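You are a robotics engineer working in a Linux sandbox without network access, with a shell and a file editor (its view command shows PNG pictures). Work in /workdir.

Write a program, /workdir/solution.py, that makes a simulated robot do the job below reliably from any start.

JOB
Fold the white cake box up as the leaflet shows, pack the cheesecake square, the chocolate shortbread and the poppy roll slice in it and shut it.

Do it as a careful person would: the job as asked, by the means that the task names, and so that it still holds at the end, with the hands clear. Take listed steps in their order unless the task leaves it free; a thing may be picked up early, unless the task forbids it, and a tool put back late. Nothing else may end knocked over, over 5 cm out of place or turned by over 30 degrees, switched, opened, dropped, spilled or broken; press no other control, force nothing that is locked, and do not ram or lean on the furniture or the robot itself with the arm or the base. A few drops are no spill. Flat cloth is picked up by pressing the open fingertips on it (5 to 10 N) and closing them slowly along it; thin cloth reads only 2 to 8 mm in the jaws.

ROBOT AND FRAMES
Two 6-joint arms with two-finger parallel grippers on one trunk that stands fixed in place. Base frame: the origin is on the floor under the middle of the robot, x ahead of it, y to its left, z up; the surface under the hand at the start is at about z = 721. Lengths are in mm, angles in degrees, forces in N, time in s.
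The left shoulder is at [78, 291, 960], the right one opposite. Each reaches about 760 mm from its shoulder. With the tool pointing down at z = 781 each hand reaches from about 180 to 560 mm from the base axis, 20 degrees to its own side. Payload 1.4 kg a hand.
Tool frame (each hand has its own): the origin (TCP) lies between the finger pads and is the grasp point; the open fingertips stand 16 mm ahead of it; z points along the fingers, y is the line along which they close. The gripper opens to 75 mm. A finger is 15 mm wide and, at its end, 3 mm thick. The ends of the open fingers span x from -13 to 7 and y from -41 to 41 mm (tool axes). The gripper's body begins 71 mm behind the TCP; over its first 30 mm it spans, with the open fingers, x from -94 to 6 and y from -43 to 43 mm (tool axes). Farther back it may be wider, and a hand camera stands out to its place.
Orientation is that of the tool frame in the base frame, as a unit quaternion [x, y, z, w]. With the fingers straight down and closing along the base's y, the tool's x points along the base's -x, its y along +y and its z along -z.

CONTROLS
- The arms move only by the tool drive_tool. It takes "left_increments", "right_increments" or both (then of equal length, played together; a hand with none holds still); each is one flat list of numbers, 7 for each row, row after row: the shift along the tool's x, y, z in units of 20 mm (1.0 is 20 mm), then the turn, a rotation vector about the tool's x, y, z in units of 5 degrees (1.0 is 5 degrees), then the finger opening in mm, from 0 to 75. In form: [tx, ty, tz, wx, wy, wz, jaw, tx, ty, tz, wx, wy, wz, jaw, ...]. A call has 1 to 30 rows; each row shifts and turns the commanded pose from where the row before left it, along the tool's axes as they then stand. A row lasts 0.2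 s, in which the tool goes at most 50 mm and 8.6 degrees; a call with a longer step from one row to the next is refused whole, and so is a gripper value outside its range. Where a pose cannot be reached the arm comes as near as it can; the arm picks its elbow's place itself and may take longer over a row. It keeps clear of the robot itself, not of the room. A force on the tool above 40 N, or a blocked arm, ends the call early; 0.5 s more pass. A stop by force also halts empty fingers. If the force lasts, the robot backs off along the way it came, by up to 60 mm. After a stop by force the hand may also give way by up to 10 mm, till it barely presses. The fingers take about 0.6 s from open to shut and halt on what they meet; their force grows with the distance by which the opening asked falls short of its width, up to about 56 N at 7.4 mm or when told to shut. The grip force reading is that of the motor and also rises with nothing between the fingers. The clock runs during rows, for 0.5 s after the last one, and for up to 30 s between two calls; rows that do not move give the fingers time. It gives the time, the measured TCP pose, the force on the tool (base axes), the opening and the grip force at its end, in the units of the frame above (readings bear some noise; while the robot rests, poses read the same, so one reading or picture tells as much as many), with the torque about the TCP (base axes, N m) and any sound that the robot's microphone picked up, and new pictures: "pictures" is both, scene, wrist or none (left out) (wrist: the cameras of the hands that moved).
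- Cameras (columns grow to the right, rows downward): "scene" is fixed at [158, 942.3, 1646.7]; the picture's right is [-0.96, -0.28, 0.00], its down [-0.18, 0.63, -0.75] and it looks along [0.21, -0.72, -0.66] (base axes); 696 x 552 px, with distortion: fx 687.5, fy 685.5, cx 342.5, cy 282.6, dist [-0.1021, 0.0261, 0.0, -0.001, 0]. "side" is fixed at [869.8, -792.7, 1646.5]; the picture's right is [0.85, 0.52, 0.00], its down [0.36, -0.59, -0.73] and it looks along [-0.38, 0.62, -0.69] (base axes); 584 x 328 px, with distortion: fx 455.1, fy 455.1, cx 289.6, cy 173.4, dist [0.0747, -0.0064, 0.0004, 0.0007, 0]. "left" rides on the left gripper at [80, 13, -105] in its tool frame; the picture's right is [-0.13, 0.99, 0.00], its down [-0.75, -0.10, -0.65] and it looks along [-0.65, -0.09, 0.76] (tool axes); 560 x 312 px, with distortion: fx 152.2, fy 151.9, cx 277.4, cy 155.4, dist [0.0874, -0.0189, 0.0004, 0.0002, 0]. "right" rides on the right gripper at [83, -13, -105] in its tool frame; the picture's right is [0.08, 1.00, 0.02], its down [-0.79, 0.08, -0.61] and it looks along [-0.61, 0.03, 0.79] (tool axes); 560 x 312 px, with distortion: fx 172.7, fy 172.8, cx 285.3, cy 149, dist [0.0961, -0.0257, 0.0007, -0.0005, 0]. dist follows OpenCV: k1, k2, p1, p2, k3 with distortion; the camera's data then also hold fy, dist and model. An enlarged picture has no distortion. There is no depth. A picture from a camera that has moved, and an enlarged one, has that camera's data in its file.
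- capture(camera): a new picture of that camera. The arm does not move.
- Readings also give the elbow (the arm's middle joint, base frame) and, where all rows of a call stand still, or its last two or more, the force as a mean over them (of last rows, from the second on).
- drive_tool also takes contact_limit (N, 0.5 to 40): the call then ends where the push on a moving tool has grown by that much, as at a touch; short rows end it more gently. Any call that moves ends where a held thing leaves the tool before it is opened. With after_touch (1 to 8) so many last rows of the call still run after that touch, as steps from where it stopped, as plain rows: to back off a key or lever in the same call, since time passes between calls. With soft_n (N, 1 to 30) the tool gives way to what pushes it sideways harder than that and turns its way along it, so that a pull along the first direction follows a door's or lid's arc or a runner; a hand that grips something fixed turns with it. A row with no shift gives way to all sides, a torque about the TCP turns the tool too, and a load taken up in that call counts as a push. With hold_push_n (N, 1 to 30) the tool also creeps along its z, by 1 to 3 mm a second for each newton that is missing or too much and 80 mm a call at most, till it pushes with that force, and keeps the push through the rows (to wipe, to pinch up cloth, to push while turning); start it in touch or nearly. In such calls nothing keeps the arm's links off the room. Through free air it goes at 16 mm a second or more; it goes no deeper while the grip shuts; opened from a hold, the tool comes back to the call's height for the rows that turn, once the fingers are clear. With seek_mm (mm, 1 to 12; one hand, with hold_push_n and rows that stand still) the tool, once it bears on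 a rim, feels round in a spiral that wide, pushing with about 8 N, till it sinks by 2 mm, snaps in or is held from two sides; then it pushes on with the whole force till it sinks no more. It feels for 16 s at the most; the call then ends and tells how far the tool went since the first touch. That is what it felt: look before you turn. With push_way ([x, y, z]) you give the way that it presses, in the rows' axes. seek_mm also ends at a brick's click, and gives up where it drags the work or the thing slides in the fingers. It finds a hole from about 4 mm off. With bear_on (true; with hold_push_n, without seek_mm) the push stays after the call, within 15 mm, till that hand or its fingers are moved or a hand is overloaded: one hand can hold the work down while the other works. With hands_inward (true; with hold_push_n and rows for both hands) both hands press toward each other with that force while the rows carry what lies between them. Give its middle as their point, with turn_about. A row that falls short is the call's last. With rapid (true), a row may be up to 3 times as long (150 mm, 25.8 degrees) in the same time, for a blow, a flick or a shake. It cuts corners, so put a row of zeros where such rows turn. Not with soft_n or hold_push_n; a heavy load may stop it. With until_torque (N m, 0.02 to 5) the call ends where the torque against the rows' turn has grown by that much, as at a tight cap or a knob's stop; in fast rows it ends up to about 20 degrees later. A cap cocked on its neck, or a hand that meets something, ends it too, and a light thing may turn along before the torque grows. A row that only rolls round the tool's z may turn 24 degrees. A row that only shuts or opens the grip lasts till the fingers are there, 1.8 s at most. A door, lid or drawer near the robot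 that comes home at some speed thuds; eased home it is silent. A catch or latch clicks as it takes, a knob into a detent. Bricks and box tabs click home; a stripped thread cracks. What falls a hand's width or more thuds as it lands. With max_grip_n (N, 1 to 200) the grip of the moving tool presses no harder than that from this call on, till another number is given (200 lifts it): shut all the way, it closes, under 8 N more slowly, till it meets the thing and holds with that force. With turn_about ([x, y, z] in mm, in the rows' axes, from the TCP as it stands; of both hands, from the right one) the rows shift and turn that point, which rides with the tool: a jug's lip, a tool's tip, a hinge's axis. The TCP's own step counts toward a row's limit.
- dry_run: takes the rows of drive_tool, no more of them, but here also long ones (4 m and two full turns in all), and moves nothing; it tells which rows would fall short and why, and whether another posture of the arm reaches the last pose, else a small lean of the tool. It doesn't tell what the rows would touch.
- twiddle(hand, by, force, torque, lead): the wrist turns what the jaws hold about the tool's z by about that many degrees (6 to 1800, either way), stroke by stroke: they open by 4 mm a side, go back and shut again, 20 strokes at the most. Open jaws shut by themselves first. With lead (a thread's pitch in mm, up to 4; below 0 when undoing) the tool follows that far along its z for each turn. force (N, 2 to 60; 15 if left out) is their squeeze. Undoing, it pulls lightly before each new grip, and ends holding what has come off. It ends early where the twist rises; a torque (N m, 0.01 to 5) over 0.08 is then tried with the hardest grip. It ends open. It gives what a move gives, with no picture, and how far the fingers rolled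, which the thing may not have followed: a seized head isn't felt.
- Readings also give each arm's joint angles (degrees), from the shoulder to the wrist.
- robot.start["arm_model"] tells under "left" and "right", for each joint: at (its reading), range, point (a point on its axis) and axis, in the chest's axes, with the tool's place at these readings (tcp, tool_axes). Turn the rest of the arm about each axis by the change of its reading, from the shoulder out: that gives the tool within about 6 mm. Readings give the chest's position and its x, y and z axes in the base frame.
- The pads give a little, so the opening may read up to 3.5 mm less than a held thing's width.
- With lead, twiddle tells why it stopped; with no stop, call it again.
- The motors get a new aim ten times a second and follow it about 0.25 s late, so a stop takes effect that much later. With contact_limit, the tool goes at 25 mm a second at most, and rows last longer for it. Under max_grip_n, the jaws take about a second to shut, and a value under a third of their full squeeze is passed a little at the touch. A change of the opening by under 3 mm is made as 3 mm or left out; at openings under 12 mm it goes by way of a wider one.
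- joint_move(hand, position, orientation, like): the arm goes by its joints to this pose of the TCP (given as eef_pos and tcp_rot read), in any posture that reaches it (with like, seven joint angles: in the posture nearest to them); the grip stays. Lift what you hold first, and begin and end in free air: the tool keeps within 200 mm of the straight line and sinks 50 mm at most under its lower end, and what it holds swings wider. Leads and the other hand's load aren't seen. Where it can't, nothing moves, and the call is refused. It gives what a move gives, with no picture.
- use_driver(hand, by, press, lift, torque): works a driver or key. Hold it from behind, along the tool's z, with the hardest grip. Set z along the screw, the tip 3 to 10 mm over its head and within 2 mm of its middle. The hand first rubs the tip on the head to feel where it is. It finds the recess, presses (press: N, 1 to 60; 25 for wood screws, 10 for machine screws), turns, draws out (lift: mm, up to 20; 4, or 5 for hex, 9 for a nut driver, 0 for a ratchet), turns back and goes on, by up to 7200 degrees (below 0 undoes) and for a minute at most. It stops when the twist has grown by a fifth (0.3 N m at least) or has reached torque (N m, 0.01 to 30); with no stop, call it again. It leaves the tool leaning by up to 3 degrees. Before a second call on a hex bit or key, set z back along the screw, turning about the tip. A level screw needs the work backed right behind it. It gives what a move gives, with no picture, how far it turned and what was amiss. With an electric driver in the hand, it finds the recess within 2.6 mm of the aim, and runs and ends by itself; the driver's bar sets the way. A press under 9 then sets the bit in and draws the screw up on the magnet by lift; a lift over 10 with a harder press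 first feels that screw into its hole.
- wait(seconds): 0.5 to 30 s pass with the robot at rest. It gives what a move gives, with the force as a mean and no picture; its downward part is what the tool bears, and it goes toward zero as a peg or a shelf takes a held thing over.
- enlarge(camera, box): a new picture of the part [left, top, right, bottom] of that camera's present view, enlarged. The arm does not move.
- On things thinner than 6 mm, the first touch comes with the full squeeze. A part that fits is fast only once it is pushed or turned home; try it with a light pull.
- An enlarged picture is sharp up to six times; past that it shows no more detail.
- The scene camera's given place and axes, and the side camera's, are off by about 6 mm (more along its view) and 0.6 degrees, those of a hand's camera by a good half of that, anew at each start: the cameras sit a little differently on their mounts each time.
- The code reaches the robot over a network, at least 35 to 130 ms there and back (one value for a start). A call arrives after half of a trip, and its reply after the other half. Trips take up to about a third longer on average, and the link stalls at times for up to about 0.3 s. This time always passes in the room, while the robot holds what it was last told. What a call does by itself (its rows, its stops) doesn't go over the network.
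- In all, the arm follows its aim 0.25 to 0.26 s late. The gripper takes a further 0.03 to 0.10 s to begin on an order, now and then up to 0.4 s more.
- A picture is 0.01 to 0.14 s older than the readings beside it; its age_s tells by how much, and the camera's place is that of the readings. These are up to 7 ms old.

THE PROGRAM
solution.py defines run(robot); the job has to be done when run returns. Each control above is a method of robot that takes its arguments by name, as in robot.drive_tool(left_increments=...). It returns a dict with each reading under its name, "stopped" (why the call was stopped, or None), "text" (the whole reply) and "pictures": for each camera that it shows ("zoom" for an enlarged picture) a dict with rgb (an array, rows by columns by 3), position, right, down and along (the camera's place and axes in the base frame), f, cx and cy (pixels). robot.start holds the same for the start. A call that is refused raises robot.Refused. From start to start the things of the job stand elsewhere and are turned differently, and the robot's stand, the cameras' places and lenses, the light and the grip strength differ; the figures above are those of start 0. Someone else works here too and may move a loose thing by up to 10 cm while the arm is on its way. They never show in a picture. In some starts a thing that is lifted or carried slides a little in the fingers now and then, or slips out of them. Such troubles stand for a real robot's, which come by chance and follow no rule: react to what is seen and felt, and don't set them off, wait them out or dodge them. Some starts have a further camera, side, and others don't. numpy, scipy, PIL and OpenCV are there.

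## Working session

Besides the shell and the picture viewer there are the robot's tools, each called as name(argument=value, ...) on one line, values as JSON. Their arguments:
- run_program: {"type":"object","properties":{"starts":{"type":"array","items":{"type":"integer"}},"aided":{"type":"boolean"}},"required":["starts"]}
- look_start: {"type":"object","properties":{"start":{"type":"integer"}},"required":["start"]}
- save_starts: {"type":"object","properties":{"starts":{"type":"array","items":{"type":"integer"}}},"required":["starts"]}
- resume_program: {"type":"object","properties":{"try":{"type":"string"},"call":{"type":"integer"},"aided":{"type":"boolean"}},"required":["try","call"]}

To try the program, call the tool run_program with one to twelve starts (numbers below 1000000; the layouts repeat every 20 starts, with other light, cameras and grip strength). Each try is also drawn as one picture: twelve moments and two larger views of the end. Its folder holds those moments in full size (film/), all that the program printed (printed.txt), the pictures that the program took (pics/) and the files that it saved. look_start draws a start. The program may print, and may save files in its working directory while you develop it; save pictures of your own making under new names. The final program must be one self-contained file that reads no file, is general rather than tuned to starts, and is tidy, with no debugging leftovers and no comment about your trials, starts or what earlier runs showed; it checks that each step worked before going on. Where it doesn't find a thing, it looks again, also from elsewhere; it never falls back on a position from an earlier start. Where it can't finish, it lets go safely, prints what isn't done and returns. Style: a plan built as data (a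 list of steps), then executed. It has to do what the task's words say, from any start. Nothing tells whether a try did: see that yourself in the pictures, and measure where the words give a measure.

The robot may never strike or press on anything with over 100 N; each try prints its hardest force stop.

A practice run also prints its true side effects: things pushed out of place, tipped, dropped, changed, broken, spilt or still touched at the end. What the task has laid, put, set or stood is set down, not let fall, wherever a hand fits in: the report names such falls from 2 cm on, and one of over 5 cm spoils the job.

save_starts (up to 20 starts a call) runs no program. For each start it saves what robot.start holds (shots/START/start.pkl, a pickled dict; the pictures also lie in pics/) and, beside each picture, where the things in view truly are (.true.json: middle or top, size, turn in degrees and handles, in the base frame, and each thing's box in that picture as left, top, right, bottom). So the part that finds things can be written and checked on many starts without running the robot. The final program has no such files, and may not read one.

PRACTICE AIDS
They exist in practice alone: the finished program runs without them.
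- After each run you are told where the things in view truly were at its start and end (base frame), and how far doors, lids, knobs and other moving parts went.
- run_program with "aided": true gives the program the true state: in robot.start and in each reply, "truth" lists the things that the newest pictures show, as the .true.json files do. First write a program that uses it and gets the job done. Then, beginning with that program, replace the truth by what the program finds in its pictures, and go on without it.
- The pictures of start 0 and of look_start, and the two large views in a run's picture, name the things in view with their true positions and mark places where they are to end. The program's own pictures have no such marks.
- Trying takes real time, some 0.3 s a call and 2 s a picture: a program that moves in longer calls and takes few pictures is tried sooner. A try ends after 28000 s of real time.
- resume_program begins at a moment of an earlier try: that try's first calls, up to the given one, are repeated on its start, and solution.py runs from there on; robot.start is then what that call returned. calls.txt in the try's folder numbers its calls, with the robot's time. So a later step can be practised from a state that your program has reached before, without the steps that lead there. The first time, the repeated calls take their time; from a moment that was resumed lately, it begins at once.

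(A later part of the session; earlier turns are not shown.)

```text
truly, at the end (base frame, mm): white cake box middle [345.0, 227.0, 714.0], turned -163.0 degrees; cheesecake square middle [388.0, 206.0, 727.0], turned 17.0 degrees; poppy roll slice middle [337.0, 256.0, 725.0], turned 13.0 degrees; white cake box wall top middle [320.0, 311.0, 766.0], turned to 88.3 degrees (shut 90.0, open 0.0); white cake box right front ear middle [266.0, 295.0, 739.0], turned to 89.6 degrees (shut 90.0, open 0.0); white cake box lid flap middle [322.0, 305.0, 743.0], turned to 87.7 degrees (shut 90.0, open 0.0); white cake box front wall middle [319.0, 313.0, 740.0], turned to 89.5 degrees (shut 90.0, open 0.0); white cake box inner wall middle [321.0, 308.0, 740.0], turned to 90.9 degrees (shut 90.0, open 0.0); fork middle [351.0, -408.0, 759.0], turned 13.0 degrees; white cake box lid middle [347.0, 222.0, 765.0], turned to 92.2 degrees (shut 90.0, open 0.0); white cake box right lid wing middle [270.0, 203.0, 745.0], turned to 99.1 degrees (shut 90.0, open 0.0); white cake box right side middle [263.0, 203.0, 740.0], turned to 90.0 degrees (shut 90.0, open 0.0); white cake box left lid wing middle [422.0, 248.0, 745.0], turned to 97.9 degrees (shut 90.0, open 0.0); white cake box left side middle [427.0, 252.0, 740.0], turned to 90.5 degrees (shut 90.0, open 0.0); white cake box right back ear middle [314.0, 128.0, 739.0], turned to 92.4 degrees (shut 90.0, open 0.0); white cake box back wall middle [371.0, 140.0, 740.0], turned to 87.9 degrees (shut 90.0, open 0.0)
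truly, parts that move: white cake box back wall turns from 90 (shut) to 0 (open) degrees: -0 at the start, -18.7 to 90.5 on the way, 87.9 at the end; white cake box right back ear turns from 90 (shut) to 0 (open) degrees: 0 at the start, -25.2 to 159.9 on the way, 92.4 at the end; white cake box lid turns from 90 (shut) to 0 (open) degrees: 0 at the start, -2 to 92.2 on the way, 92.2 at the end; white cake box right lid wing turns from 90 (shut) to 0 (open) degrees: 0 at the start, 0 to 169.1 on the way, 99.1 at the end; white cake box wall top turns from 90 (shut) to 0 (open) degrees: -0 at the start, -0 to 100 on the way, 88.3 at the end; white cake box front wall turns from 90 (shut) to 0 (open) degrees: -0 at the start, -0 to 90.3 on the way, 89.5 at the end; white cake box inner wall turns from 90 (shut) to 0 (open) degrees: -0 at the start, -0 to 105.8 on the way, 90.9 at the end; white cake box left front ear turns from 90 (shut) to 0 (open) degrees: -0 at the start, -27.6 to 160.2 on the way, 89.6 at the end
The box is folded, packed and shut.

start 283: the program ran to its end; ended at 1095 s after 712 calls; force stops 0; side effects: none; picture: runs/105_start283/film.png
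truly, at the start (base frame, mm): white cake box middle [406.0, 162.0, 727.0], turned 155.0 degrees; cheesecake square middle [568.0, 65.0, 739.0], turned -177.0 degrees; white cake box inside top [406.0, 161.0, 728.0], turned 155.0 degrees; chocolate shortbread middle [495.0, -126.0, 739.0], turned -112.0 degrees; poppy roll slice middle [546.0, -44.0, 739.0], turned 101.0 degrees; folded daffodil napkin middle [494.0, -583.0, 838.0], turned 118.0 degrees; white cake box right side middle [304.0, 209.0, 727.0], turned to 0.0 degrees (shut 90.0, open 0.0); white cake box right front ear middle [354.0, 314.0, 727.0], turned to -0.0 degrees (shut 90.0, open 0.0); white cake box front wall middle [455.0, 267.0, 727.0], turned to -0.0 degrees (shut 90.0, open 0.0); white cake box right back ear middle [256.0, 104.0, 727.0], turned to 0.0 degrees (shut 90.0, open 0.0); white cake box wall top middle [467.0, 292.0, 727.0], turned to -0.0 degrees (shut 90.0, open 0.0); fork middle [109.0, -486.0, 773.0], turned -15.0 degrees; white cake box back wall middle [357.0, 57.0, 727.0], turned to -0.0 degrees (shut 90.0, open 0.0); white cake box inner wall middle [478.0, 318.0, 727.0], turned to -0.0 degrees (shut 90.0, open 0.0); tall glass middle [583.0, -618.0, 834.0], turned -173.0 degrees; white cake box left side middle [508.0, 115.0, 727.0], turned to 0.0 degrees (shut 90.0, open 0.0)
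truly, at the end (base frame, mm): white cake box middle [368.0, 144.0, 727.0], turned -179.0 degrees; cheesecake square middle [407.0, 109.0, 739.0], turned -179.0 degrees; white cake box inside top [368.0, 143.0, 728.0], turned -179.0 degrees; chocolate shortbread middle [340.0, 104.0, 739.0], turned -88.0 degrees; poppy roll slice middle [367.0, 172.0, 739.0], turned 38.0 degrees; white cake box wall top middle [367.0, 232.0, 780.0], turned to 88.1 degrees (shut 90.0, open 0.0); white cake box right front ear middle [310.0, 230.0, 753.0], turned to 89.6 degrees (shut 90.0, open 0.0); white cake box front wall middle [367.0, 234.0, 754.0], turned to 89.5 degrees (shut 90.0, open 0.0); white cake box lid flap middle [367.0, 225.0, 757.0], turned to 87.4 degrees (shut 90.0, open 0.0); white cake box inner wall middle [367.0, 229.0, 754.0], turned to 91.1 degrees (shut 90.0, open 0.0); fork middle [109.0, -486.0, 773.0], turned -15.0 degrees; white cake box right lid wing middle [288.0, 141.0, 759.0], turned to 95.9 degrees (shut 90.0, open 0.0); white cake box left front ear middle [424.0, 232.0, 753.0], turned to 89.6 degrees (shut 90.0, open 0.0); white cake box right side middle [282.0, 142.0, 754.0], turned to 90.2 degrees (shut 90.0, open 0.0); white cake box lid middle [368.0, 138.0, 779.0], turned to 92.4 degrees (shut 90.0, open 0.0); white cake box left lid wing middle [449.0, 144.0, 758.0], turned to 94.2 degrees (shut 90.0, open 0.0)
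truly, parts that move: white cake box right side turns from 90 (shut) to 0 (open) degrees: 0 at the start, 0 to 151.5 on the way, 90.2 at the end; white cake box right front ear turns from 90 (shut) to 0 (open) degrees: -0 at the start, -25.1 to 159.2 on the way, 89.6 at the end; white cake box front wall turns from 90 (shut) to 0 (open) degrees: -0 at the start, -0.1 to 90.3 on the way, 89.5 at the end; white cake box right back ear turns from 90 (shut) to 0 (open) degrees: 0 at the start, -25.5 to 160 on the way, 89.5 at the end; white cake box wall top turns from 90 (shut) to 0 (open) degrees: -0 at the start, -0 to 100.8 on the way, 88.1 at the end; white cake box back wall turns from 90 (shut) to 0 (open) degrees: -0 at the start, -4.7 to 90.5 on the way, 87.7 at the end; white cake box inner wall turns from 90 (shut) to 0 (open) degrees: -0 at the start, -0 to 107.8 on the way, 91.1 at the end; white cake box left side turns from 90 (shut) to 0 (open) degrees: 0 at the start, 0 to 152.9 on the way, 89.4 at the end
The box is folded, packed and shut.

start 284: the program ran to its end; ended at 1209 s after 810 calls; force stops 0; side effects: none; picture: runs/105_start284/film.png
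truly, at the start (base frame, mm): white cake box middle [399.0, -67.0, 725.0], turned -179.0 degrees; cheesecake square middle [650.0, 23.0, 735.0], turned 171.0 degrees; white cake box inside top [399.0, -68.0, 726.0], turned -179.0 degrees; chocolate shortbread middle [607.0, -240.0, 736.0], turned 90.0 degrees; poppy roll slice middle [529.0, -297.0, 737.0], turned 88.0 degrees; white cake box right front ear middle [286.0, 48.0, 725.0], turned to -0.0 degrees (shut 90.0, open 0.0); white cake box wall top middle [397.0, 77.0, 725.0], turned to 0.0 degrees (shut 90.0, open 0.0); white cake box inner wall middle [397.0, 105.0, 725.0], turned to 0.0 degrees (shut 90.0, open 0.0); white cake box front wall middle [398.0, 49.0, 725.0], turned to -0.0 degrees (shut 90.0, open 0.0); white cake box right side middle [287.0, -68.0, 725.0], turned to 0.0 degrees (shut 90.0, open 0.0); white cake box right lid wing middle [299.0, -300.0, 725.0], turned to 0.0 degrees (shut 90.0, open 0.0); white cake box right back ear middle [289.0, -183.0, 725.0], turned to 0.0 degrees (shut 90.0, open 0.0); white cake box lid middle [402.0, -295.0, 725.0], turned to 0.0 degrees (shut 90.0, open 0.0); white cake box back wall middle [401.0, -183.0, 725.0], turned to 0.0 degrees (shut 90.0, open 0.0); white cake box lid flap middle [404.0, -403.0, 725.0], turned to -0.0 degrees (shut 90.0, open 0.0); white cake box left front ear middle [509.0, 51.0, 725.0], turned to -0.0 degrees (shut 90.0, open 0.0)
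truly, at the end (base frame, mm): white cake box middle [373.0, 126.0, 725.0], turned 180.0 degrees; cheesecake square middle [419.0, 90.0, 737.0], turned 172.0 degrees; white cake box inside top [373.0, 125.0, 726.0], turned 180.0 degrees; chocolate shortbread middle [338.0, 91.0, 736.0], turned 90.0 degrees; poppy roll slice middle [369.0, 156.0, 737.0], turned 142.0 degrees; white cake box wall top middle [374.0, 214.0, 777.0], turned to 88.3 degrees (shut 90.0, open 0.0); white cake box right front ear middle [317.0, 214.0, 751.0], turned to 89.6 degrees (shut 90.0, open 0.0); white cake box front wall middle [374.0, 216.0, 751.0], turned to 89.5 degrees (shut 90.0, open 0.0); white cake box inner wall middle [373.0, 211.0, 752.0], turned to 90.9 degrees (shut 90.0, open 0.0); white cake box lid flap middle [373.0, 207.0, 750.0], turned to 86.1 degrees (shut 90.0, open 0.0); white cake box left front ear middle [430.0, 213.0, 751.0], turned to 89.6 degrees (shut 90.0, open 0.0); white cake box right side middle [287.0, 127.0, 751.0], turned to 90.6 degrees (shut 90.0, open 0.0); white cake box right lid wing middle [293.0, 125.0, 754.0], turned to 98.6 degrees (shut 90.0, open 0.0); white cake box lid middle [373.0, 121.0, 775.0], turned to 93.8 degrees (shut 90.0, open 0.0); white cake box left lid wing middle [453.0, 123.0, 754.0], turned to 96.3 degrees (shut 90.0, open 0.0); white cake box left side middle [458.0, 126.0, 751.0], turned to 90.9 degrees (shut 90.0, open 0.0)
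truly, parts that move: white cake box right front ear turns from 90 (shut) to 0 (open) degrees: -0 at the start, -10.9 to 159.4 on the way, 89.6 at the end; white cake box wall top turns from 90 (shut) to 0 (open) degrees: 0 at the start, 0 to 102 on the way, 88.3 at the end; white cake box inner wall turns from 90 (shut) to 0 (open) degrees: 0 at the start, 0 to 106.5 on the way, 90.9 at the end; white cake box front wall turns from 90 (shut) to 0 (open) degrees: -0 at the start, -0 to 90.4 on the way, 89.5 at the end; white cake box right side turns from 90 (shut) to 0 (open) degrees: 0 at the start, 0 to 145.9 on the way, 90.6 at the end; white cake box right lid wing turns from 90 (shut) to 0 (open) degrees: 0 at the start, 0 to 168.1 on the way, 98.6 at the end; white cake box right back ear turns from 90 (shut) to 0 (open) degrees: 0 at the start, -11.3 to 158.2 on the way, 89.5 at the end; white cake box lid turns from 90 (shut) to 0 (open) degrees: 0 at the start, -1.7 to 93.8 on the way, 93.8 at the end
The box is folded, packed and shut.

start 285: the program ran to its end; ended at 1254 s after 834 calls; force stops 2, the hardest at 40 N; side effects: none; picture: runs/105_start285/film.png
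truly, at the start (base frame, mm): white cake box middle [418.0, -66.0, 721.0], turned 171.0 degrees; cheesecake square middle [598.0, 92.0, 734.0], turned -85.0 degrees; white cake box inside top [418.0, -68.0, 722.0], turned 171.0 degrees; chocolate shortbread middle [497.0, 198.0, 730.0], turned 73.0 degrees; poppy roll slice middle [683.0, -8.0, 733.0], turned -28.0 degrees; white cake box back wall middle [400.0, -181.0, 721.0], turned to -0.0 degrees (shut 90.0, open 0.0); white cake box right back ear middle [290.0, -162.0, 721.0], turned to 0.0 degrees (shut 90.0, open 0.0); white cake box lid middle [382.0, -291.0, 721.0], turned to -0.0 degrees (shut 90.0, open 0.0); white cake box right side middle [308.0, -49.0, 721.0], turned to 0.0 degrees (shut 90.0, open 0.0); white cake box right lid wing middle [280.0, -279.0, 721.0], turned to 0.0 degrees (shut 90.0, open 0.0); white cake box left back ear middle [511.0, -198.0, 721.0], turned to 0.0 degrees (shut 90.0, open 0.0); white cake box right front ear middle [326.0, 66.0, 721.0], turned to -0.0 degrees (shut 90.0, open 0.0); white cake box left side middle [529.0, -84.0, 721.0], turned to -0.0 degrees (shut 90.0, open 0.0); white cake box left lid wing middle [484.0, -311.0, 721.0], turned to 0.0 degrees (shut 90.0, open 0.0); white cake box inner wall middle [445.0, 104.0, 721.0], turned to -0.0 degrees (shut 90.0, open 0.0); white cake box wall top middle [441.0, 76.0, 721.0], turned to -0.0 degrees (shut 90.0, open 0.0)
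truly, at the end (base frame, mm): white cake box middle [369.0, 43.0, 721.0], turned -171.0 degrees; cheesecake square middle [411.0, 16.0, 734.0], turned -81.0 degrees; white cake box inside top [370.0, 42.0, 722.0], turned -171.0 degrees; chocolate shortbread middle [346.0, 7.0, 732.0], turned 95.0 degrees; poppy roll slice middle [363.0, 75.0, 733.0], turned 48.0 degrees; white cake box wall top middle [355.0, 130.0, 773.0], turned to 89.5 degrees (shut 90.0, open 0.0); white cake box right front ear middle [299.0, 121.0, 747.0], turned to 89.6 degrees (shut 90.0, open 0.0); white cake box front wall middle [355.0, 132.0, 747.0], turned to 89.5 degrees (shut 90.0, open 0.0); white cake box inner wall middle [356.0, 127.0, 747.0], turned to 89.7 degrees (shut 90.0, open 0.0); white cake box lid flap middle [356.0, 124.0, 750.0], turned to 87.2 degrees (shut 90.0, open 0.0); white cake box left front ear middle [411.0, 139.0, 746.0], turned to 89.6 degrees (shut 90.0, open 0.0); leaflet middle [559.0, 371.0, 853.0], turned 130.0 degrees; white cake box right back ear middle [326.0, -52.0, 747.0], turned to 89.5 degrees (shut 90.0, open 0.0); white cake box lid middle [370.0, 38.0, 772.0], turned to 92.6 degrees (shut 90.0, open 0.0); white cake box right lid wing middle [291.0, 29.0, 752.0], turned to 97.9 degrees (shut 90.0, open 0.0); white cake box right side middle [284.0, 30.0, 747.0], turned to 89.8 degrees (shut 90.0, open 0.0)
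truly, parts that move: white cake box back wall turns from 90 (shut) to 0 (open) degrees: -0 at the start, -7.1 to 90.5 on the way, 87.7 at the end; white cake box right back ear turns from 90 (shut) to 0 (open) degrees: 0 at the start, -21.6 to 159.9 on the way, 89.5 at the end; white cake box lid turns from 90 (shut) to 0 (open) degrees: -0 at the start, -3 to 92.6 on the way, 92.6 at the end; white cake box right side turns from 90 (shut) to 0 (open) degrees: 0 at the start, 0 to 150 on the way, 89.8 at the end; white cake box right lid wing turns from 90 (shut) to 0 (open) degrees: 0 at the start, 0 to 167.6 on the way, 97.9 at the end; white cake box left back ear turns from 90 (shut) to 0 (open) degrees: 0 at the start, -27.9 to 160.3 on the way, 89.5 at the end; white cake box right front ear turns from 90 (shut) to 0 (open) degrees: -0 at the start, -21.1 to 159.4 on the way, 89.6 at the end; white cake box left side turns from 90 (shut) to 0 (open) degrees: -0 at the start, -0 to 152.9 on the way, 91 at the end
Trouble on trying to crease the far side square: stopped in row 3 (right hand): the force on the tool passed its limit at 40 N (the readings are from after the stop); the commanded pose is now the measured one
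Trouble on trying to crease the far wing square: stopped in row 12 (right hand): the force on the tool passed its limit at 40 N (the readings are from after the stop); the commanded pose is now the measured one
The box is folded, packed and shut.

start 286: the program ran to its end; ended at 1055 s after 693 calls; force stops 0; side effects: none; picture: runs/105_start286/film.png
truly, at the start (base frame, mm): white cake box middle [329.0, -12.0, 727.0], turned -179.0 degrees; cheesecake square middle [522.0, -16.0, 739.0], turned 129.0 degrees; white cake box inside top [329.0, -13.0, 728.0], turned -179.0 degrees; chocolate shortbread middle [519.0, 185.0, 737.0], turned -122.0 degrees; poppy roll slice middle [567.0, -105.0, 739.0], turned -83.0 degrees; white cake box back wall middle [332.0, -128.0, 727.0], turned to -0.0 degrees (shut 90.0, open 0.0); white cake box wall top middle [326.0, 132.0, 727.0], turned to -0.0 degrees (shut 90.0, open 0.0); white cake box right back ear middle [220.0, -130.0, 727.0], turned to 0.0 degrees (shut 90.0, open 0.0); white cake box inner wall middle [325.0, 160.0, 727.0], turned to -0.0 degrees (shut 90.0, open 0.0); white cake box front wall middle [327.0, 104.0, 727.0], turned to -0.0 degrees (shut 90.0, open 0.0); white cake box lid middle [335.0, -240.0, 727.0], turned to 0.0 degrees (shut 90.0, open 0.0); white cake box left back ear middle [444.0, -124.0, 727.0], turned to 0.0 degrees (shut 90.0, open 0.0); white cake box right side middle [217.0, -15.0, 727.0], turned to 0.0 degrees (shut 90.0, open 0.0); white cake box right front ear middle [215.0, 102.0, 727.0], turned to -0.0 degrees (shut 90.0, open 0.0); white cake box left front ear middle [438.0, 107.0, 727.0], turned to -0.0 degrees (shut 90.0, open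 0.0); white cake box right lid wing middle [232.0, -246.0, 727.0], turned to 0.0 degrees (shut 90.0, open 0.0)
truly, at the end (base frame, mm): white cake box middle [382.0, 143.0, 727.0], turned 180.0 degrees; cheesecake square middle [418.0, 110.0, 739.0], turned 179.0 degrees; white cake box inside top [382.0, 142.0, 728.0], turned 180.0 degrees; chocolate shortbread middle [354.0, 111.0, 739.0], turned -92.0 degrees; poppy roll slice middle [380.0, 175.0, 739.0], turned 2.0 degrees; white cake box right front ear middle [327.0, 231.0, 753.0], turned to 89.6 degrees (shut 90.0, open 0.0); white cake box wall top middle [383.0, 231.0, 780.0], turned to 88.3 degrees (shut 90.0, open 0.0); white cake box front wall middle [383.0, 233.0, 754.0], turned to 89.5 degrees (shut 90.0, open 0.0); white cake box inner wall middle [383.0, 228.0, 754.0], turned to 90.9 degrees (shut 90.0, open 0.0); white cake box lid flap middle [383.0, 225.0, 754.0], turned to 86.6 degrees (shut 90.0, open 0.0); white cake box right lid wing middle [301.0, 142.0, 757.0], turned to 93.5 degrees (shut 90.0, open 0.0); white cake box right side middle [297.0, 144.0, 754.0], turned to 91.4 degrees (shut 90.0, open 0.0); white cake box left front ear middle [439.0, 230.0, 753.0], turned to 89.6 degrees (shut 90.0, open 0.0); white cake box lid middle [382.0, 138.0, 778.0], turned to 93.3 degrees (shut 90.0, open 0.0); fork middle [317.0, -600.0, 773.0], turned 6.0 degrees; white cake box left lid wing middle [462.0, 141.0, 757.0], turned to 98.9 degrees (shut 90.0, open 0.0)
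truly, parts that move: white cake box back wall turns from 90 (shut) to 0 (open) degrees: -0 at the start, -14.8 to 90.5 on the way, 87.8 at the end; white cake box wall top turns from 90 (shut) to 0 (open) degrees: -0 at the start, -0 to 101.7 on the way, 88.3 at the end; white cake box right back ear turns from 90 (shut) to 0 (open) degrees: 0 at the start, -15.2 to 158.7 on the way, 91.4 at the end; white cake box inner wall turns from 90 (shut) to 0 (open) degrees: -0 at the start, -0 to 103.8 on the way, 90.9 at the end; white cake box front wall turns from 90 (shut) to 0 (open) degrees: -0 at the start, -0 to 90.2 on the way, 89.5 at the end; white cake box lid turns from 90 (shut) to 0 (open) degrees: 0 at the start, -3 to 93.3 on the way, 93.3 at the end; white cake box left back ear turns from 90 (shut) to 0 (open) degrees: 0 at the start, -29.4 to 152.2 on the way, 89.5 at the end; white cake box right side turns from 90 (shut) to 0 (open) degrees: 0 at the start, 0 to 147.8 on the way, 91.4 at the end
The box is folded, packed and shut.

start 287: the program ran to its end; ended at 1190 s after 793 calls; force stops 0; side effects: none; picture: runs/105_start287/film.png
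truly, at the start (base frame, mm): white cake box middle [356.0, 236.0, 721.0], turned -178.0 degrees; cheesecake square middle [510.0, -99.0, 732.0], turned 75.0 degrees; white cake box inside top [356.0, 235.0, 722.0], turned -178.0 degrees; chocolate shortbread middle [543.0, 101.0, 733.0], turned -89.0 degrees; poppy roll slice middle [534.0, 275.0, 733.0], turned 113.0 degrees; fork middle [260.0, -468.0, 766.0], turned 2.0 degrees; folded daffodil napkin middle [650.0, -442.0, 837.0], turned 67.0 degrees; boiled egg half middle [310.0, -644.0, 777.0], turned -176.0 degrees; soup plate middle [309.0, -663.0, 784.0], turned -107.0 degrees; white cake box right side middle [244.0, 233.0, 721.0], turned to 0.0 degrees (shut 90.0, open 0.0); white cake box right front ear middle [241.0, 349.0, 721.0], turned to -0.0 degrees (shut 90.0, open 0.0); glass charger plate middle [311.0, -665.0, 771.0], turned -48.0 degrees; white cake box front wall middle [353.0, 352.0, 721.0], turned to -0.0 degrees (shut 90.0, open 0.0); white cake box wall top middle [352.0, 380.0, 721.0], turned to -0.0 degrees (shut 90.0, open 0.0); white cake box inner wall middle [351.0, 408.0, 721.0], turned to -0.0 degrees (shut 90.0, open 0.0); white cake box right back ear middle [248.0, 118.0, 721.0], turned to 0.0 degrees (shut 90.0, open 0.0)
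truly, at the end (base frame, mm): white cake box middle [382.0, 146.0, 721.0], turned -176.0 degrees; cheesecake square middle [425.0, 115.0, 734.0], turned 95.0 degrees; white cake box inside top [382.0, 145.0, 722.0], turned -176.0 degrees; chocolate shortbread middle [350.0, 110.0, 733.0], turned -86.0 degrees; poppy roll slice middle [377.0, 173.0, 734.0], turned 25.0 degrees; fork middle [260.0, -468.0, 766.0], turned 2.0 degrees; white cake box wall top middle [377.0, 233.0, 773.0], turned to 87.1 degrees (shut 90.0, open 0.0); white cake box right front ear middle [320.0, 230.0, 747.0], turned to 89.6 degrees (shut 90.0, open 0.0); white cake box front wall middle [377.0, 236.0, 747.0], turned to 89.5 degrees (shut 90.0, open 0.0); white cake box inner wall middle [377.0, 231.0, 748.0], turned to 92.1 degrees (shut 90.0, open 0.0); white cake box lid flap middle [377.0, 227.0, 749.0], turned to 86.8 degrees (shut 90.0, open 0.0); white cake box left front ear middle [433.0, 237.0, 747.0], turned to 89.6 degrees (shut 90.0, open 0.0); white cake box right lid wing middle [303.0, 139.0, 751.0], turned to 99.0 degrees (shut 90.0, open 0.0); white cake box right side middle [296.0, 141.0, 747.0], turned to 89.9 degrees (shut 90.0, open 0.0); white cake box lid middle [383.0, 140.0, 772.0], turned to 93.1 degrees (shut 90.0, open 0.0); white cake box left lid wing middle [463.0, 149.0, 751.0], turned to 94.5 degrees (shut 90.0, open 0.0)
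truly, parts that move: white cake box right side turns from 90 (shut) to 0 (open) degrees: 0 at the start, 0 to 148.2 on the way, 89.9 at the end; white cake box right front ear turns from 90 (shut) to 0 (open) degrees: -0 at the start, -16.5 to 158.9 on the way, 89.6 at the end; white cake box front wall turns from 90 (shut) to 0 (open) degrees: -0 at the start, -1.6 to 90.3 on the way, 89.5 at the end; white cake box wall top turns from 90 (shut) to 0 (open) degrees: -0 at the start, -0 to 101.5 on the way, 87.1 at the end; white cake box inner wall turns from 90 (shut) to 0 (open) degrees: -0 at the start, -0 to 107.4 on the way, 92.1 at the end; white cake box right back ear turns from 90 (shut) to 0 (open) degrees: 0 at the start, -17 to 160.3 on the way, 89.5 at the end; white cake box lid flap turns from 90 (shut) to 0 (open) degrees: 0 at the start, 0 to 121.2 on the way, 86.8 at the end; white cake box back wall turns from 90 (shut) to 0 (open) degrees: -0 at the start, -7.7 to 90.5 on the way, 87.8 at the end
Trouble on trying to take the pastries off the card: the cheesecake square has moved
The box is folded, packed and shut.

start 288: the program ran to its end; ended at 1163 s after 790 calls; force stops 0; side effects: none; picture: runs/105_start288/film.png
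truly, at the start (base frame, mm): white cake box middle [427.0, 169.0, 712.0], turned 149.0 degrees; cheesecake square middle [642.0, 138.0, 725.0], turned -83.0 degrees; white cake box inside top [426.0, 168.0, 713.0], turned 149.0 degrees; chocolate shortbread middle [578.0, -158.0, 722.0], turned 84.0 degrees; poppy roll slice middle [635.0, -17.0, 723.0], turned -151.0 degrees; white cake box lid middle [309.0, -25.0, 712.0], turned to 0.0 degrees (shut 90.0, open 0.0); white cake box left lid wing middle [395.0, -82.0, 712.0], turned to 0.0 degrees (shut 90.0, open 0.0); white cake box lid flap middle [253.0, -118.0, 712.0], turned to 0.0 degrees (shut 90.0, open 0.0); white cake box right lid wing middle [218.0, 25.0, 712.0], turned to 0.0 degrees (shut 90.0, open 0.0); white cake box back wall middle [367.0, 70.0, 712.0], turned to -0.0 degrees (shut 90.0, open 0.0); white cake box left back ear middle [463.0, 13.0, 712.0], turned to 0.0 degrees (shut 90.0, open 0.0); white cake box right back ear middle [272.0, 129.0, 712.0], turned to 0.0 degrees (shut 90.0, open 0.0); white cake box right side middle [331.0, 227.0, 712.0], turned to 0.0 degrees (shut 90.0, open 0.0); white cake box left side middle [523.0, 111.0, 712.0], turned to -0.0 degrees (shut 90.0, open 0.0); white cake box right front ear middle [392.0, 327.0, 712.0], turned to -0.0 degrees (shut 90.0, open 0.0); white cake box front wall middle [487.0, 268.0, 712.0], turned to -0.0 degrees (shut 90.0, open 0.0)
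truly, at the end (base frame, mm): white cake box middle [358.0, 160.0, 712.0], turned -174.0 degrees; cheesecake square middle [400.0, 128.0, 725.0], turned -84.0 degrees; white cake box inside top [358.0, 159.0, 713.0], turned -174.0 degrees; chocolate shortbread middle [326.0, 120.0, 724.0], turned 97.0 degrees; poppy roll slice middle [353.0, 195.0, 723.0], turned 129.0 degrees; white cake box wall top middle [350.0, 247.0, 764.0], turned to 89.1 degrees (shut 90.0, open 0.0); white cake box right front ear middle [293.0, 241.0, 737.0], turned to 89.6 degrees (shut 90.0, open 0.0); white cake box front wall middle [349.0, 249.0, 738.0], turned to 89.5 degrees (shut 90.0, open 0.0); white cake box inner wall middle [350.0, 244.0, 738.0], turned to 90.1 degrees (shut 90.0, open 0.0); white cake box lid flap middle [350.0, 241.0, 741.0], turned to 87.1 degrees (shut 90.0, open 0.0); fork middle [271.0, -498.0, 757.0], turned -7.0 degrees; white cake box left front ear middle [406.0, 252.0, 737.0], turned to 89.6 degrees (shut 90.0, open 0.0); white cake box right lid wing middle [279.0, 150.0, 743.0], turned to 98.2 degrees (shut 90.0, open 0.0); white cake box right side middle [273.0, 152.0, 738.0], turned to 90.8 degrees (shut 90.0, open 0.0); white cake box lid middle [359.0, 154.0, 763.0], turned to 92.7 degrees (shut 90.0, open 0.0); white cake box left lid wing middle [438.0, 166.0, 743.0], turned to 97.9 degrees (shut 90.0, open 0.0)
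truly, parts that move: white cake box lid turns from 90 (shut) to 0 (open) degrees: 0 at the start, -3 to 92.7 on the way, 92.7 at the end; white cake box left lid wing turns from 90 (shut) to 0 (open) degrees: 0 at the start, 0 to 167.7 on the way, 97.9 at the end; white cake box lid flap turns from 90 (shut) to 0 (open) degrees: 0 at the start, 0 to 120.7 on the way, 87.1 at the end; white cake box right lid wing turns from 90 (shut) to 0 (open) degrees: 0 at the start, 0 to 167.9 on the way, 98.2 at the end; white cake box back wall turns from 90 (shut) to 0 (open) degrees: -0 at the start, -6.4 to 90.5 on the way, 87.7 at the end; white cake box left back ear turns from 90 (shut) to 0 (open) degrees: 0 at the start, -24 to 156 on the way, 89.5 at the end; white cake box right back ear turns from 90 (shut) to 0 (open) degrees: 0 at the start, -28.1 to 158.9 on the way, 89.5 at the end; white cake box right side turns from 90 (shut) to 0 (open) degrees: 0 at the start, 0 to 153 on the way, 90.8 at the end
Trouble on trying to pack the chocolate shortbread: the chocolate shortbread has moved
The box is folded, packed and shut.

start 289: the program ran to its end; ended at 1260 s after 821 calls; force stops 0; side effects: none; picture: runs/105_start289/film.png
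truly, at the start (base frame, mm): white cake box middle [313.0, 30.0, 724.0], turned -163.0 degrees; cheesecake square middle [511.0, -47.0, 736.0], turned -121.0 degrees; white cake box inside top [313.0, 29.0, 725.0], turned -163.0 degrees; chocolate shortbread middle [483.0, 66.0, 736.0], turned -83.0 degrees; poppy roll slice middle [454.0, 216.0, 736.0], turned -22.0 degrees; white cake box back wall middle [347.0, -80.0, 724.0], turned to -0.0 degrees (shut 90.0, open 0.0); white cake box right back ear middle [240.0, -113.0, 724.0], turned to 0.0 degrees (shut 90.0, open 0.0); white cake box lid middle [380.0, -187.0, 724.0], turned to 0.0 degrees (shut 90.0, open 0.0); white cake box right side middle [206.0, -3.0, 724.0], turned to -0.0 degrees (shut 90.0, open 0.0); white cake box left back ear middle [453.0, -47.0, 724.0], turned to -0.0 degrees (shut 90.0, open 0.0); white cake box right lid wing middle [283.0, -222.0, 724.0], turned to 0.0 degrees (shut 90.0, open 0.0); white cake box left side middle [420.0, 63.0, 724.0], turned to -0.0 degrees (shut 90.0, open 0.0); white cake box left lid wing middle [480.0, -160.0, 724.0], turned to 0.0 degrees (shut 90.0, open 0.0); white cake box inner wall middle [262.0, 194.0, 724.0], turned to -0.0 degrees (shut 90.0, open 0.0); white cake box wall top middle [270.0, 168.0, 724.0], turned to -0.0 degrees (shut 90.0, open 0.0); white cake box front wall middle [278.0, 141.0, 724.0], turned to -0.0 degrees (shut 90.0, open 0.0)
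truly, at the end (base frame, mm): white cake box middle [334.0, 87.0, 724.0], turned -175.0 degrees; cheesecake square middle [376.0, 55.0, 736.0], turned -175.0 degrees; white cake box inside top [334.0, 86.0, 725.0], turned -175.0 degrees; chocolate shortbread middle [302.0, 52.0, 736.0], turned -87.0 degrees; poppy roll slice middle [329.0, 120.0, 736.0], turned -127.0 degrees; white cake box wall top middle [327.0, 174.0, 776.0], turned to 89.0 degrees (shut 90.0, open 0.0); white cake box front wall middle [327.0, 176.0, 750.0], turned to 89.5 degrees (shut 90.0, open 0.0); white cake box inner wall middle [327.0, 171.0, 751.0], turned to 90.2 degrees (shut 90.0, open 0.0); white cake box lid flap middle [327.0, 168.0, 752.0], turned to 86.9 degrees (shut 90.0, open 0.0); fork middle [367.0, -502.0, 769.0], turned 29.0 degrees; white cake box left front ear middle [383.0, 179.0, 750.0], turned to 89.6 degrees (shut 90.0, open 0.0); white cake box lid middle [334.0, 81.0, 775.0], turned to 92.9 degrees (shut 90.0, open 0.0); white cake box right lid wing middle [254.0, 78.0, 755.0], turned to 97.2 degrees (shut 90.0, open 0.0); white cake box right side middle [248.0, 80.0, 750.0], turned to 89.7 degrees (shut 90.0, open 0.0); leaflet middle [552.0, 406.0, 856.0], turned 105.0 degrees; white cake box left lid wing middle [413.0, 91.0, 755.0], turned to 98.3 degrees (shut 90.0, open 0.0)
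truly, parts that move: white cake box back wall turns from 90 (shut) to 0 (open) degrees: -0 at the start, -14.7 to 90.5 on the way, 87.8 at the end; white cake box right back ear turns from 90 (shut) to 0 (open) degrees: 0 at the start, -12 to 159.5 on the way, 89.5 at the end; white cake box lid turns from 90 (shut) to 0 (open) degrees: 0 at the start, -2.9 to 92.9 on the way, 92.9 at the end; white cake box right side turns from 90 (shut) to 0 (open) degrees: -0 at the start, -0 to 146.3 on the way, 89.7 at the end; white cake box left back ear turns from 90 (shut) to 0 (open) degrees: -0 at the start, -25.2 to 155.7 on the way, 89.5 at the end; white cake box right lid wing turns from 90 (shut) to 0 (open) degrees: 0 at the start, 0 to 166 on the way, 97.2 at the end; white cake box left side turns from 90 (shut) to 0 (open) degrees: -0 at the start, -0 to 151.4 on the way, 90.1 at the end; white cake box left lid wing turns from 90 (shut) to 0 (open) degrees: 0 at the start, 0 to 167.9 on the way, 98.3 at the end
The box is folded, packed and shut.
```

View /workdir/runs/105_start282/film.png

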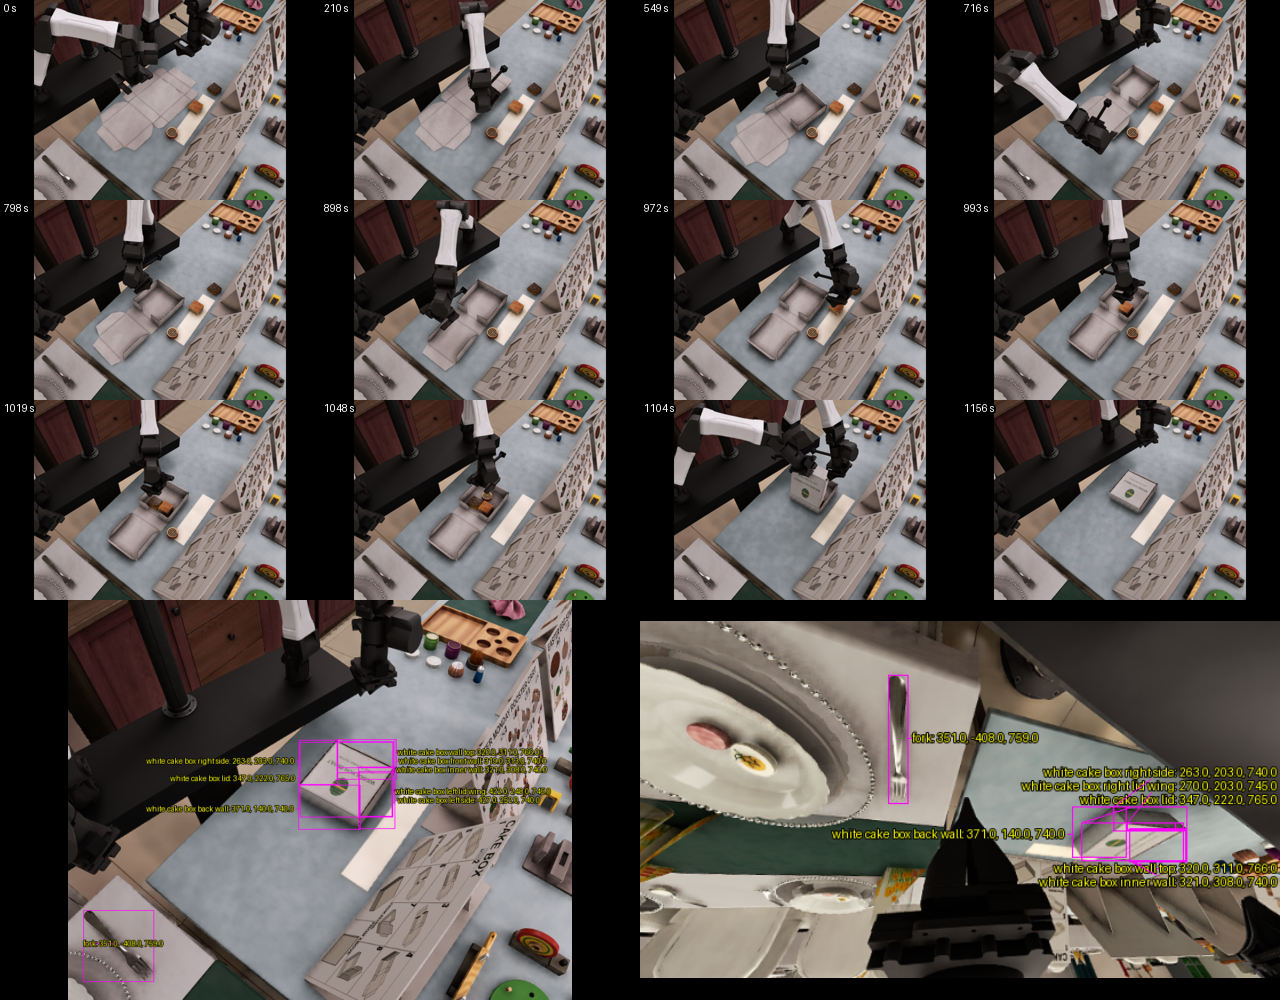

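View /workdir/runs/105_start281/film.png

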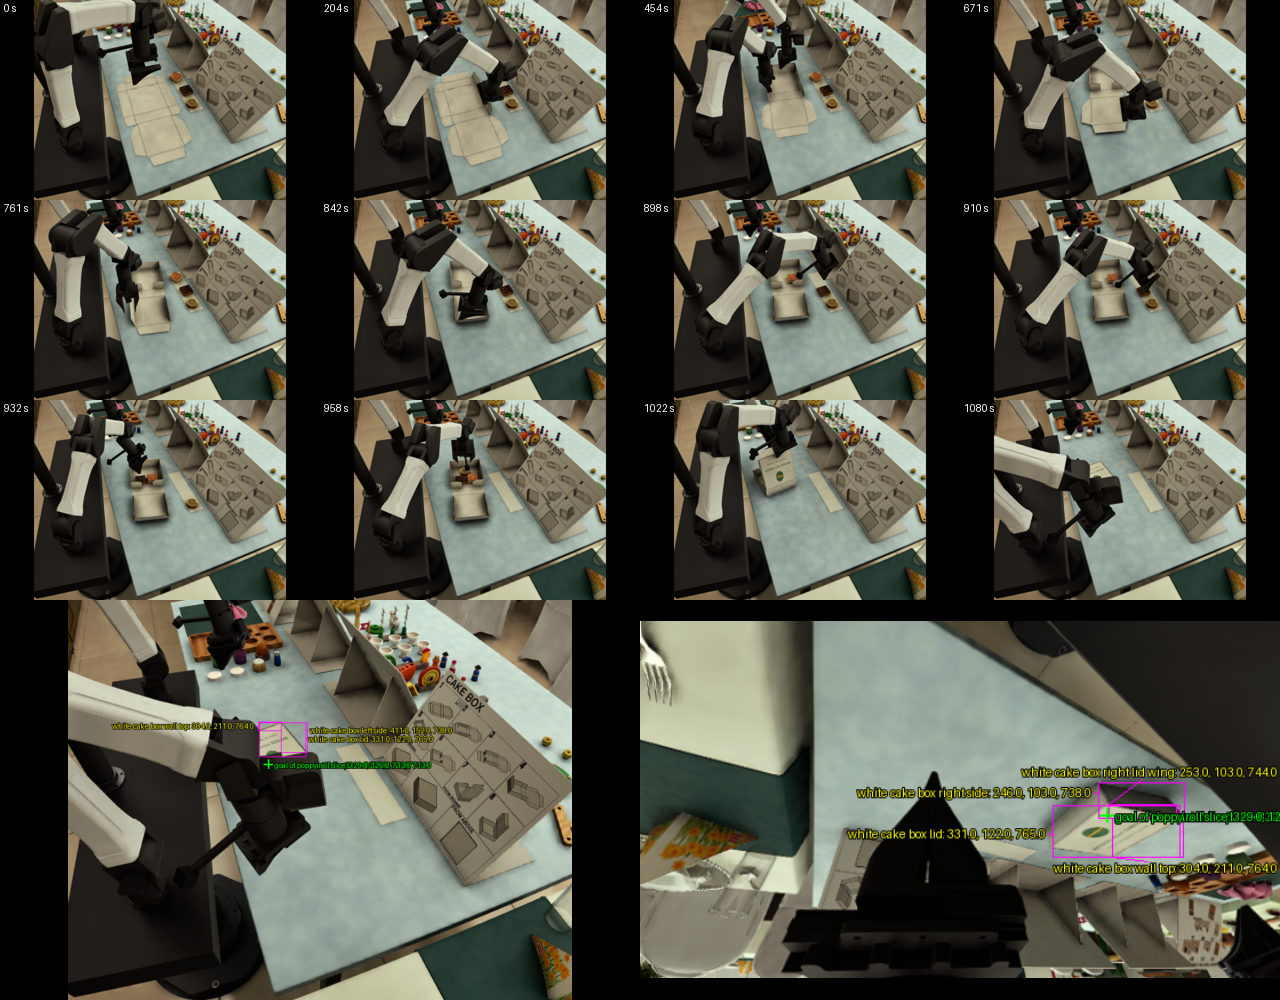

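```bash
cd /workdir; ls runs/105_start282/film; ls runs/105_start282/pics | grep scene.png | tail -12; cat fp.py | head -30
```

```text
00_0s.png
01_210s.png
02_549s.png
03_716s.png
04_798s.png
05_898s.png
06_972s.png
07_993s.png
08_1019s.png
09_1048s.png
10_1104s.png
11_1156s.png
707_scene.png
711_scene.png
723_scene.png
733_scene.png
736_scene.png
740_scene.png
749_scene.png
754_scene.png
770_scene.png
776_scene.png
794_scene.png
797_scene.png
import sys,cv2,numpy as np,glob
run=sys.argv[1]; rows=[]; cx,cy=map(int,sys.argv[2].split(','))
for n in map(int,sys.argv[3:]):
    T=[]
    for k,c in zip((n-2,n-1,n),('left','right','scene')):
        I=cv2.imread(f'runs/{run}/pics/{k:03d}_{c}.png')
        if c=='scene': I=I[max(0,cy-70):cy+70,max(0,cx-100):cx+100]; I=cv2.resize(I,(320,224),interpolation=cv2.INTER_CUBIC)
        else: I=cv2.resize(I,(402,224))
        cv2.putText(I,f'{k}',(4,14),0,.5,(0,0,255),2); T.append(I)
    rows.append(np.hstack(T))
cv2.imwrite('pics/m.png',np.vstack(rows))
```

```bash
cd /workdir && cmp solution.py old/solution_105.py && python3 fp.py 105_start282 380,280 733 740 749 754
```

```text
(no output)
```

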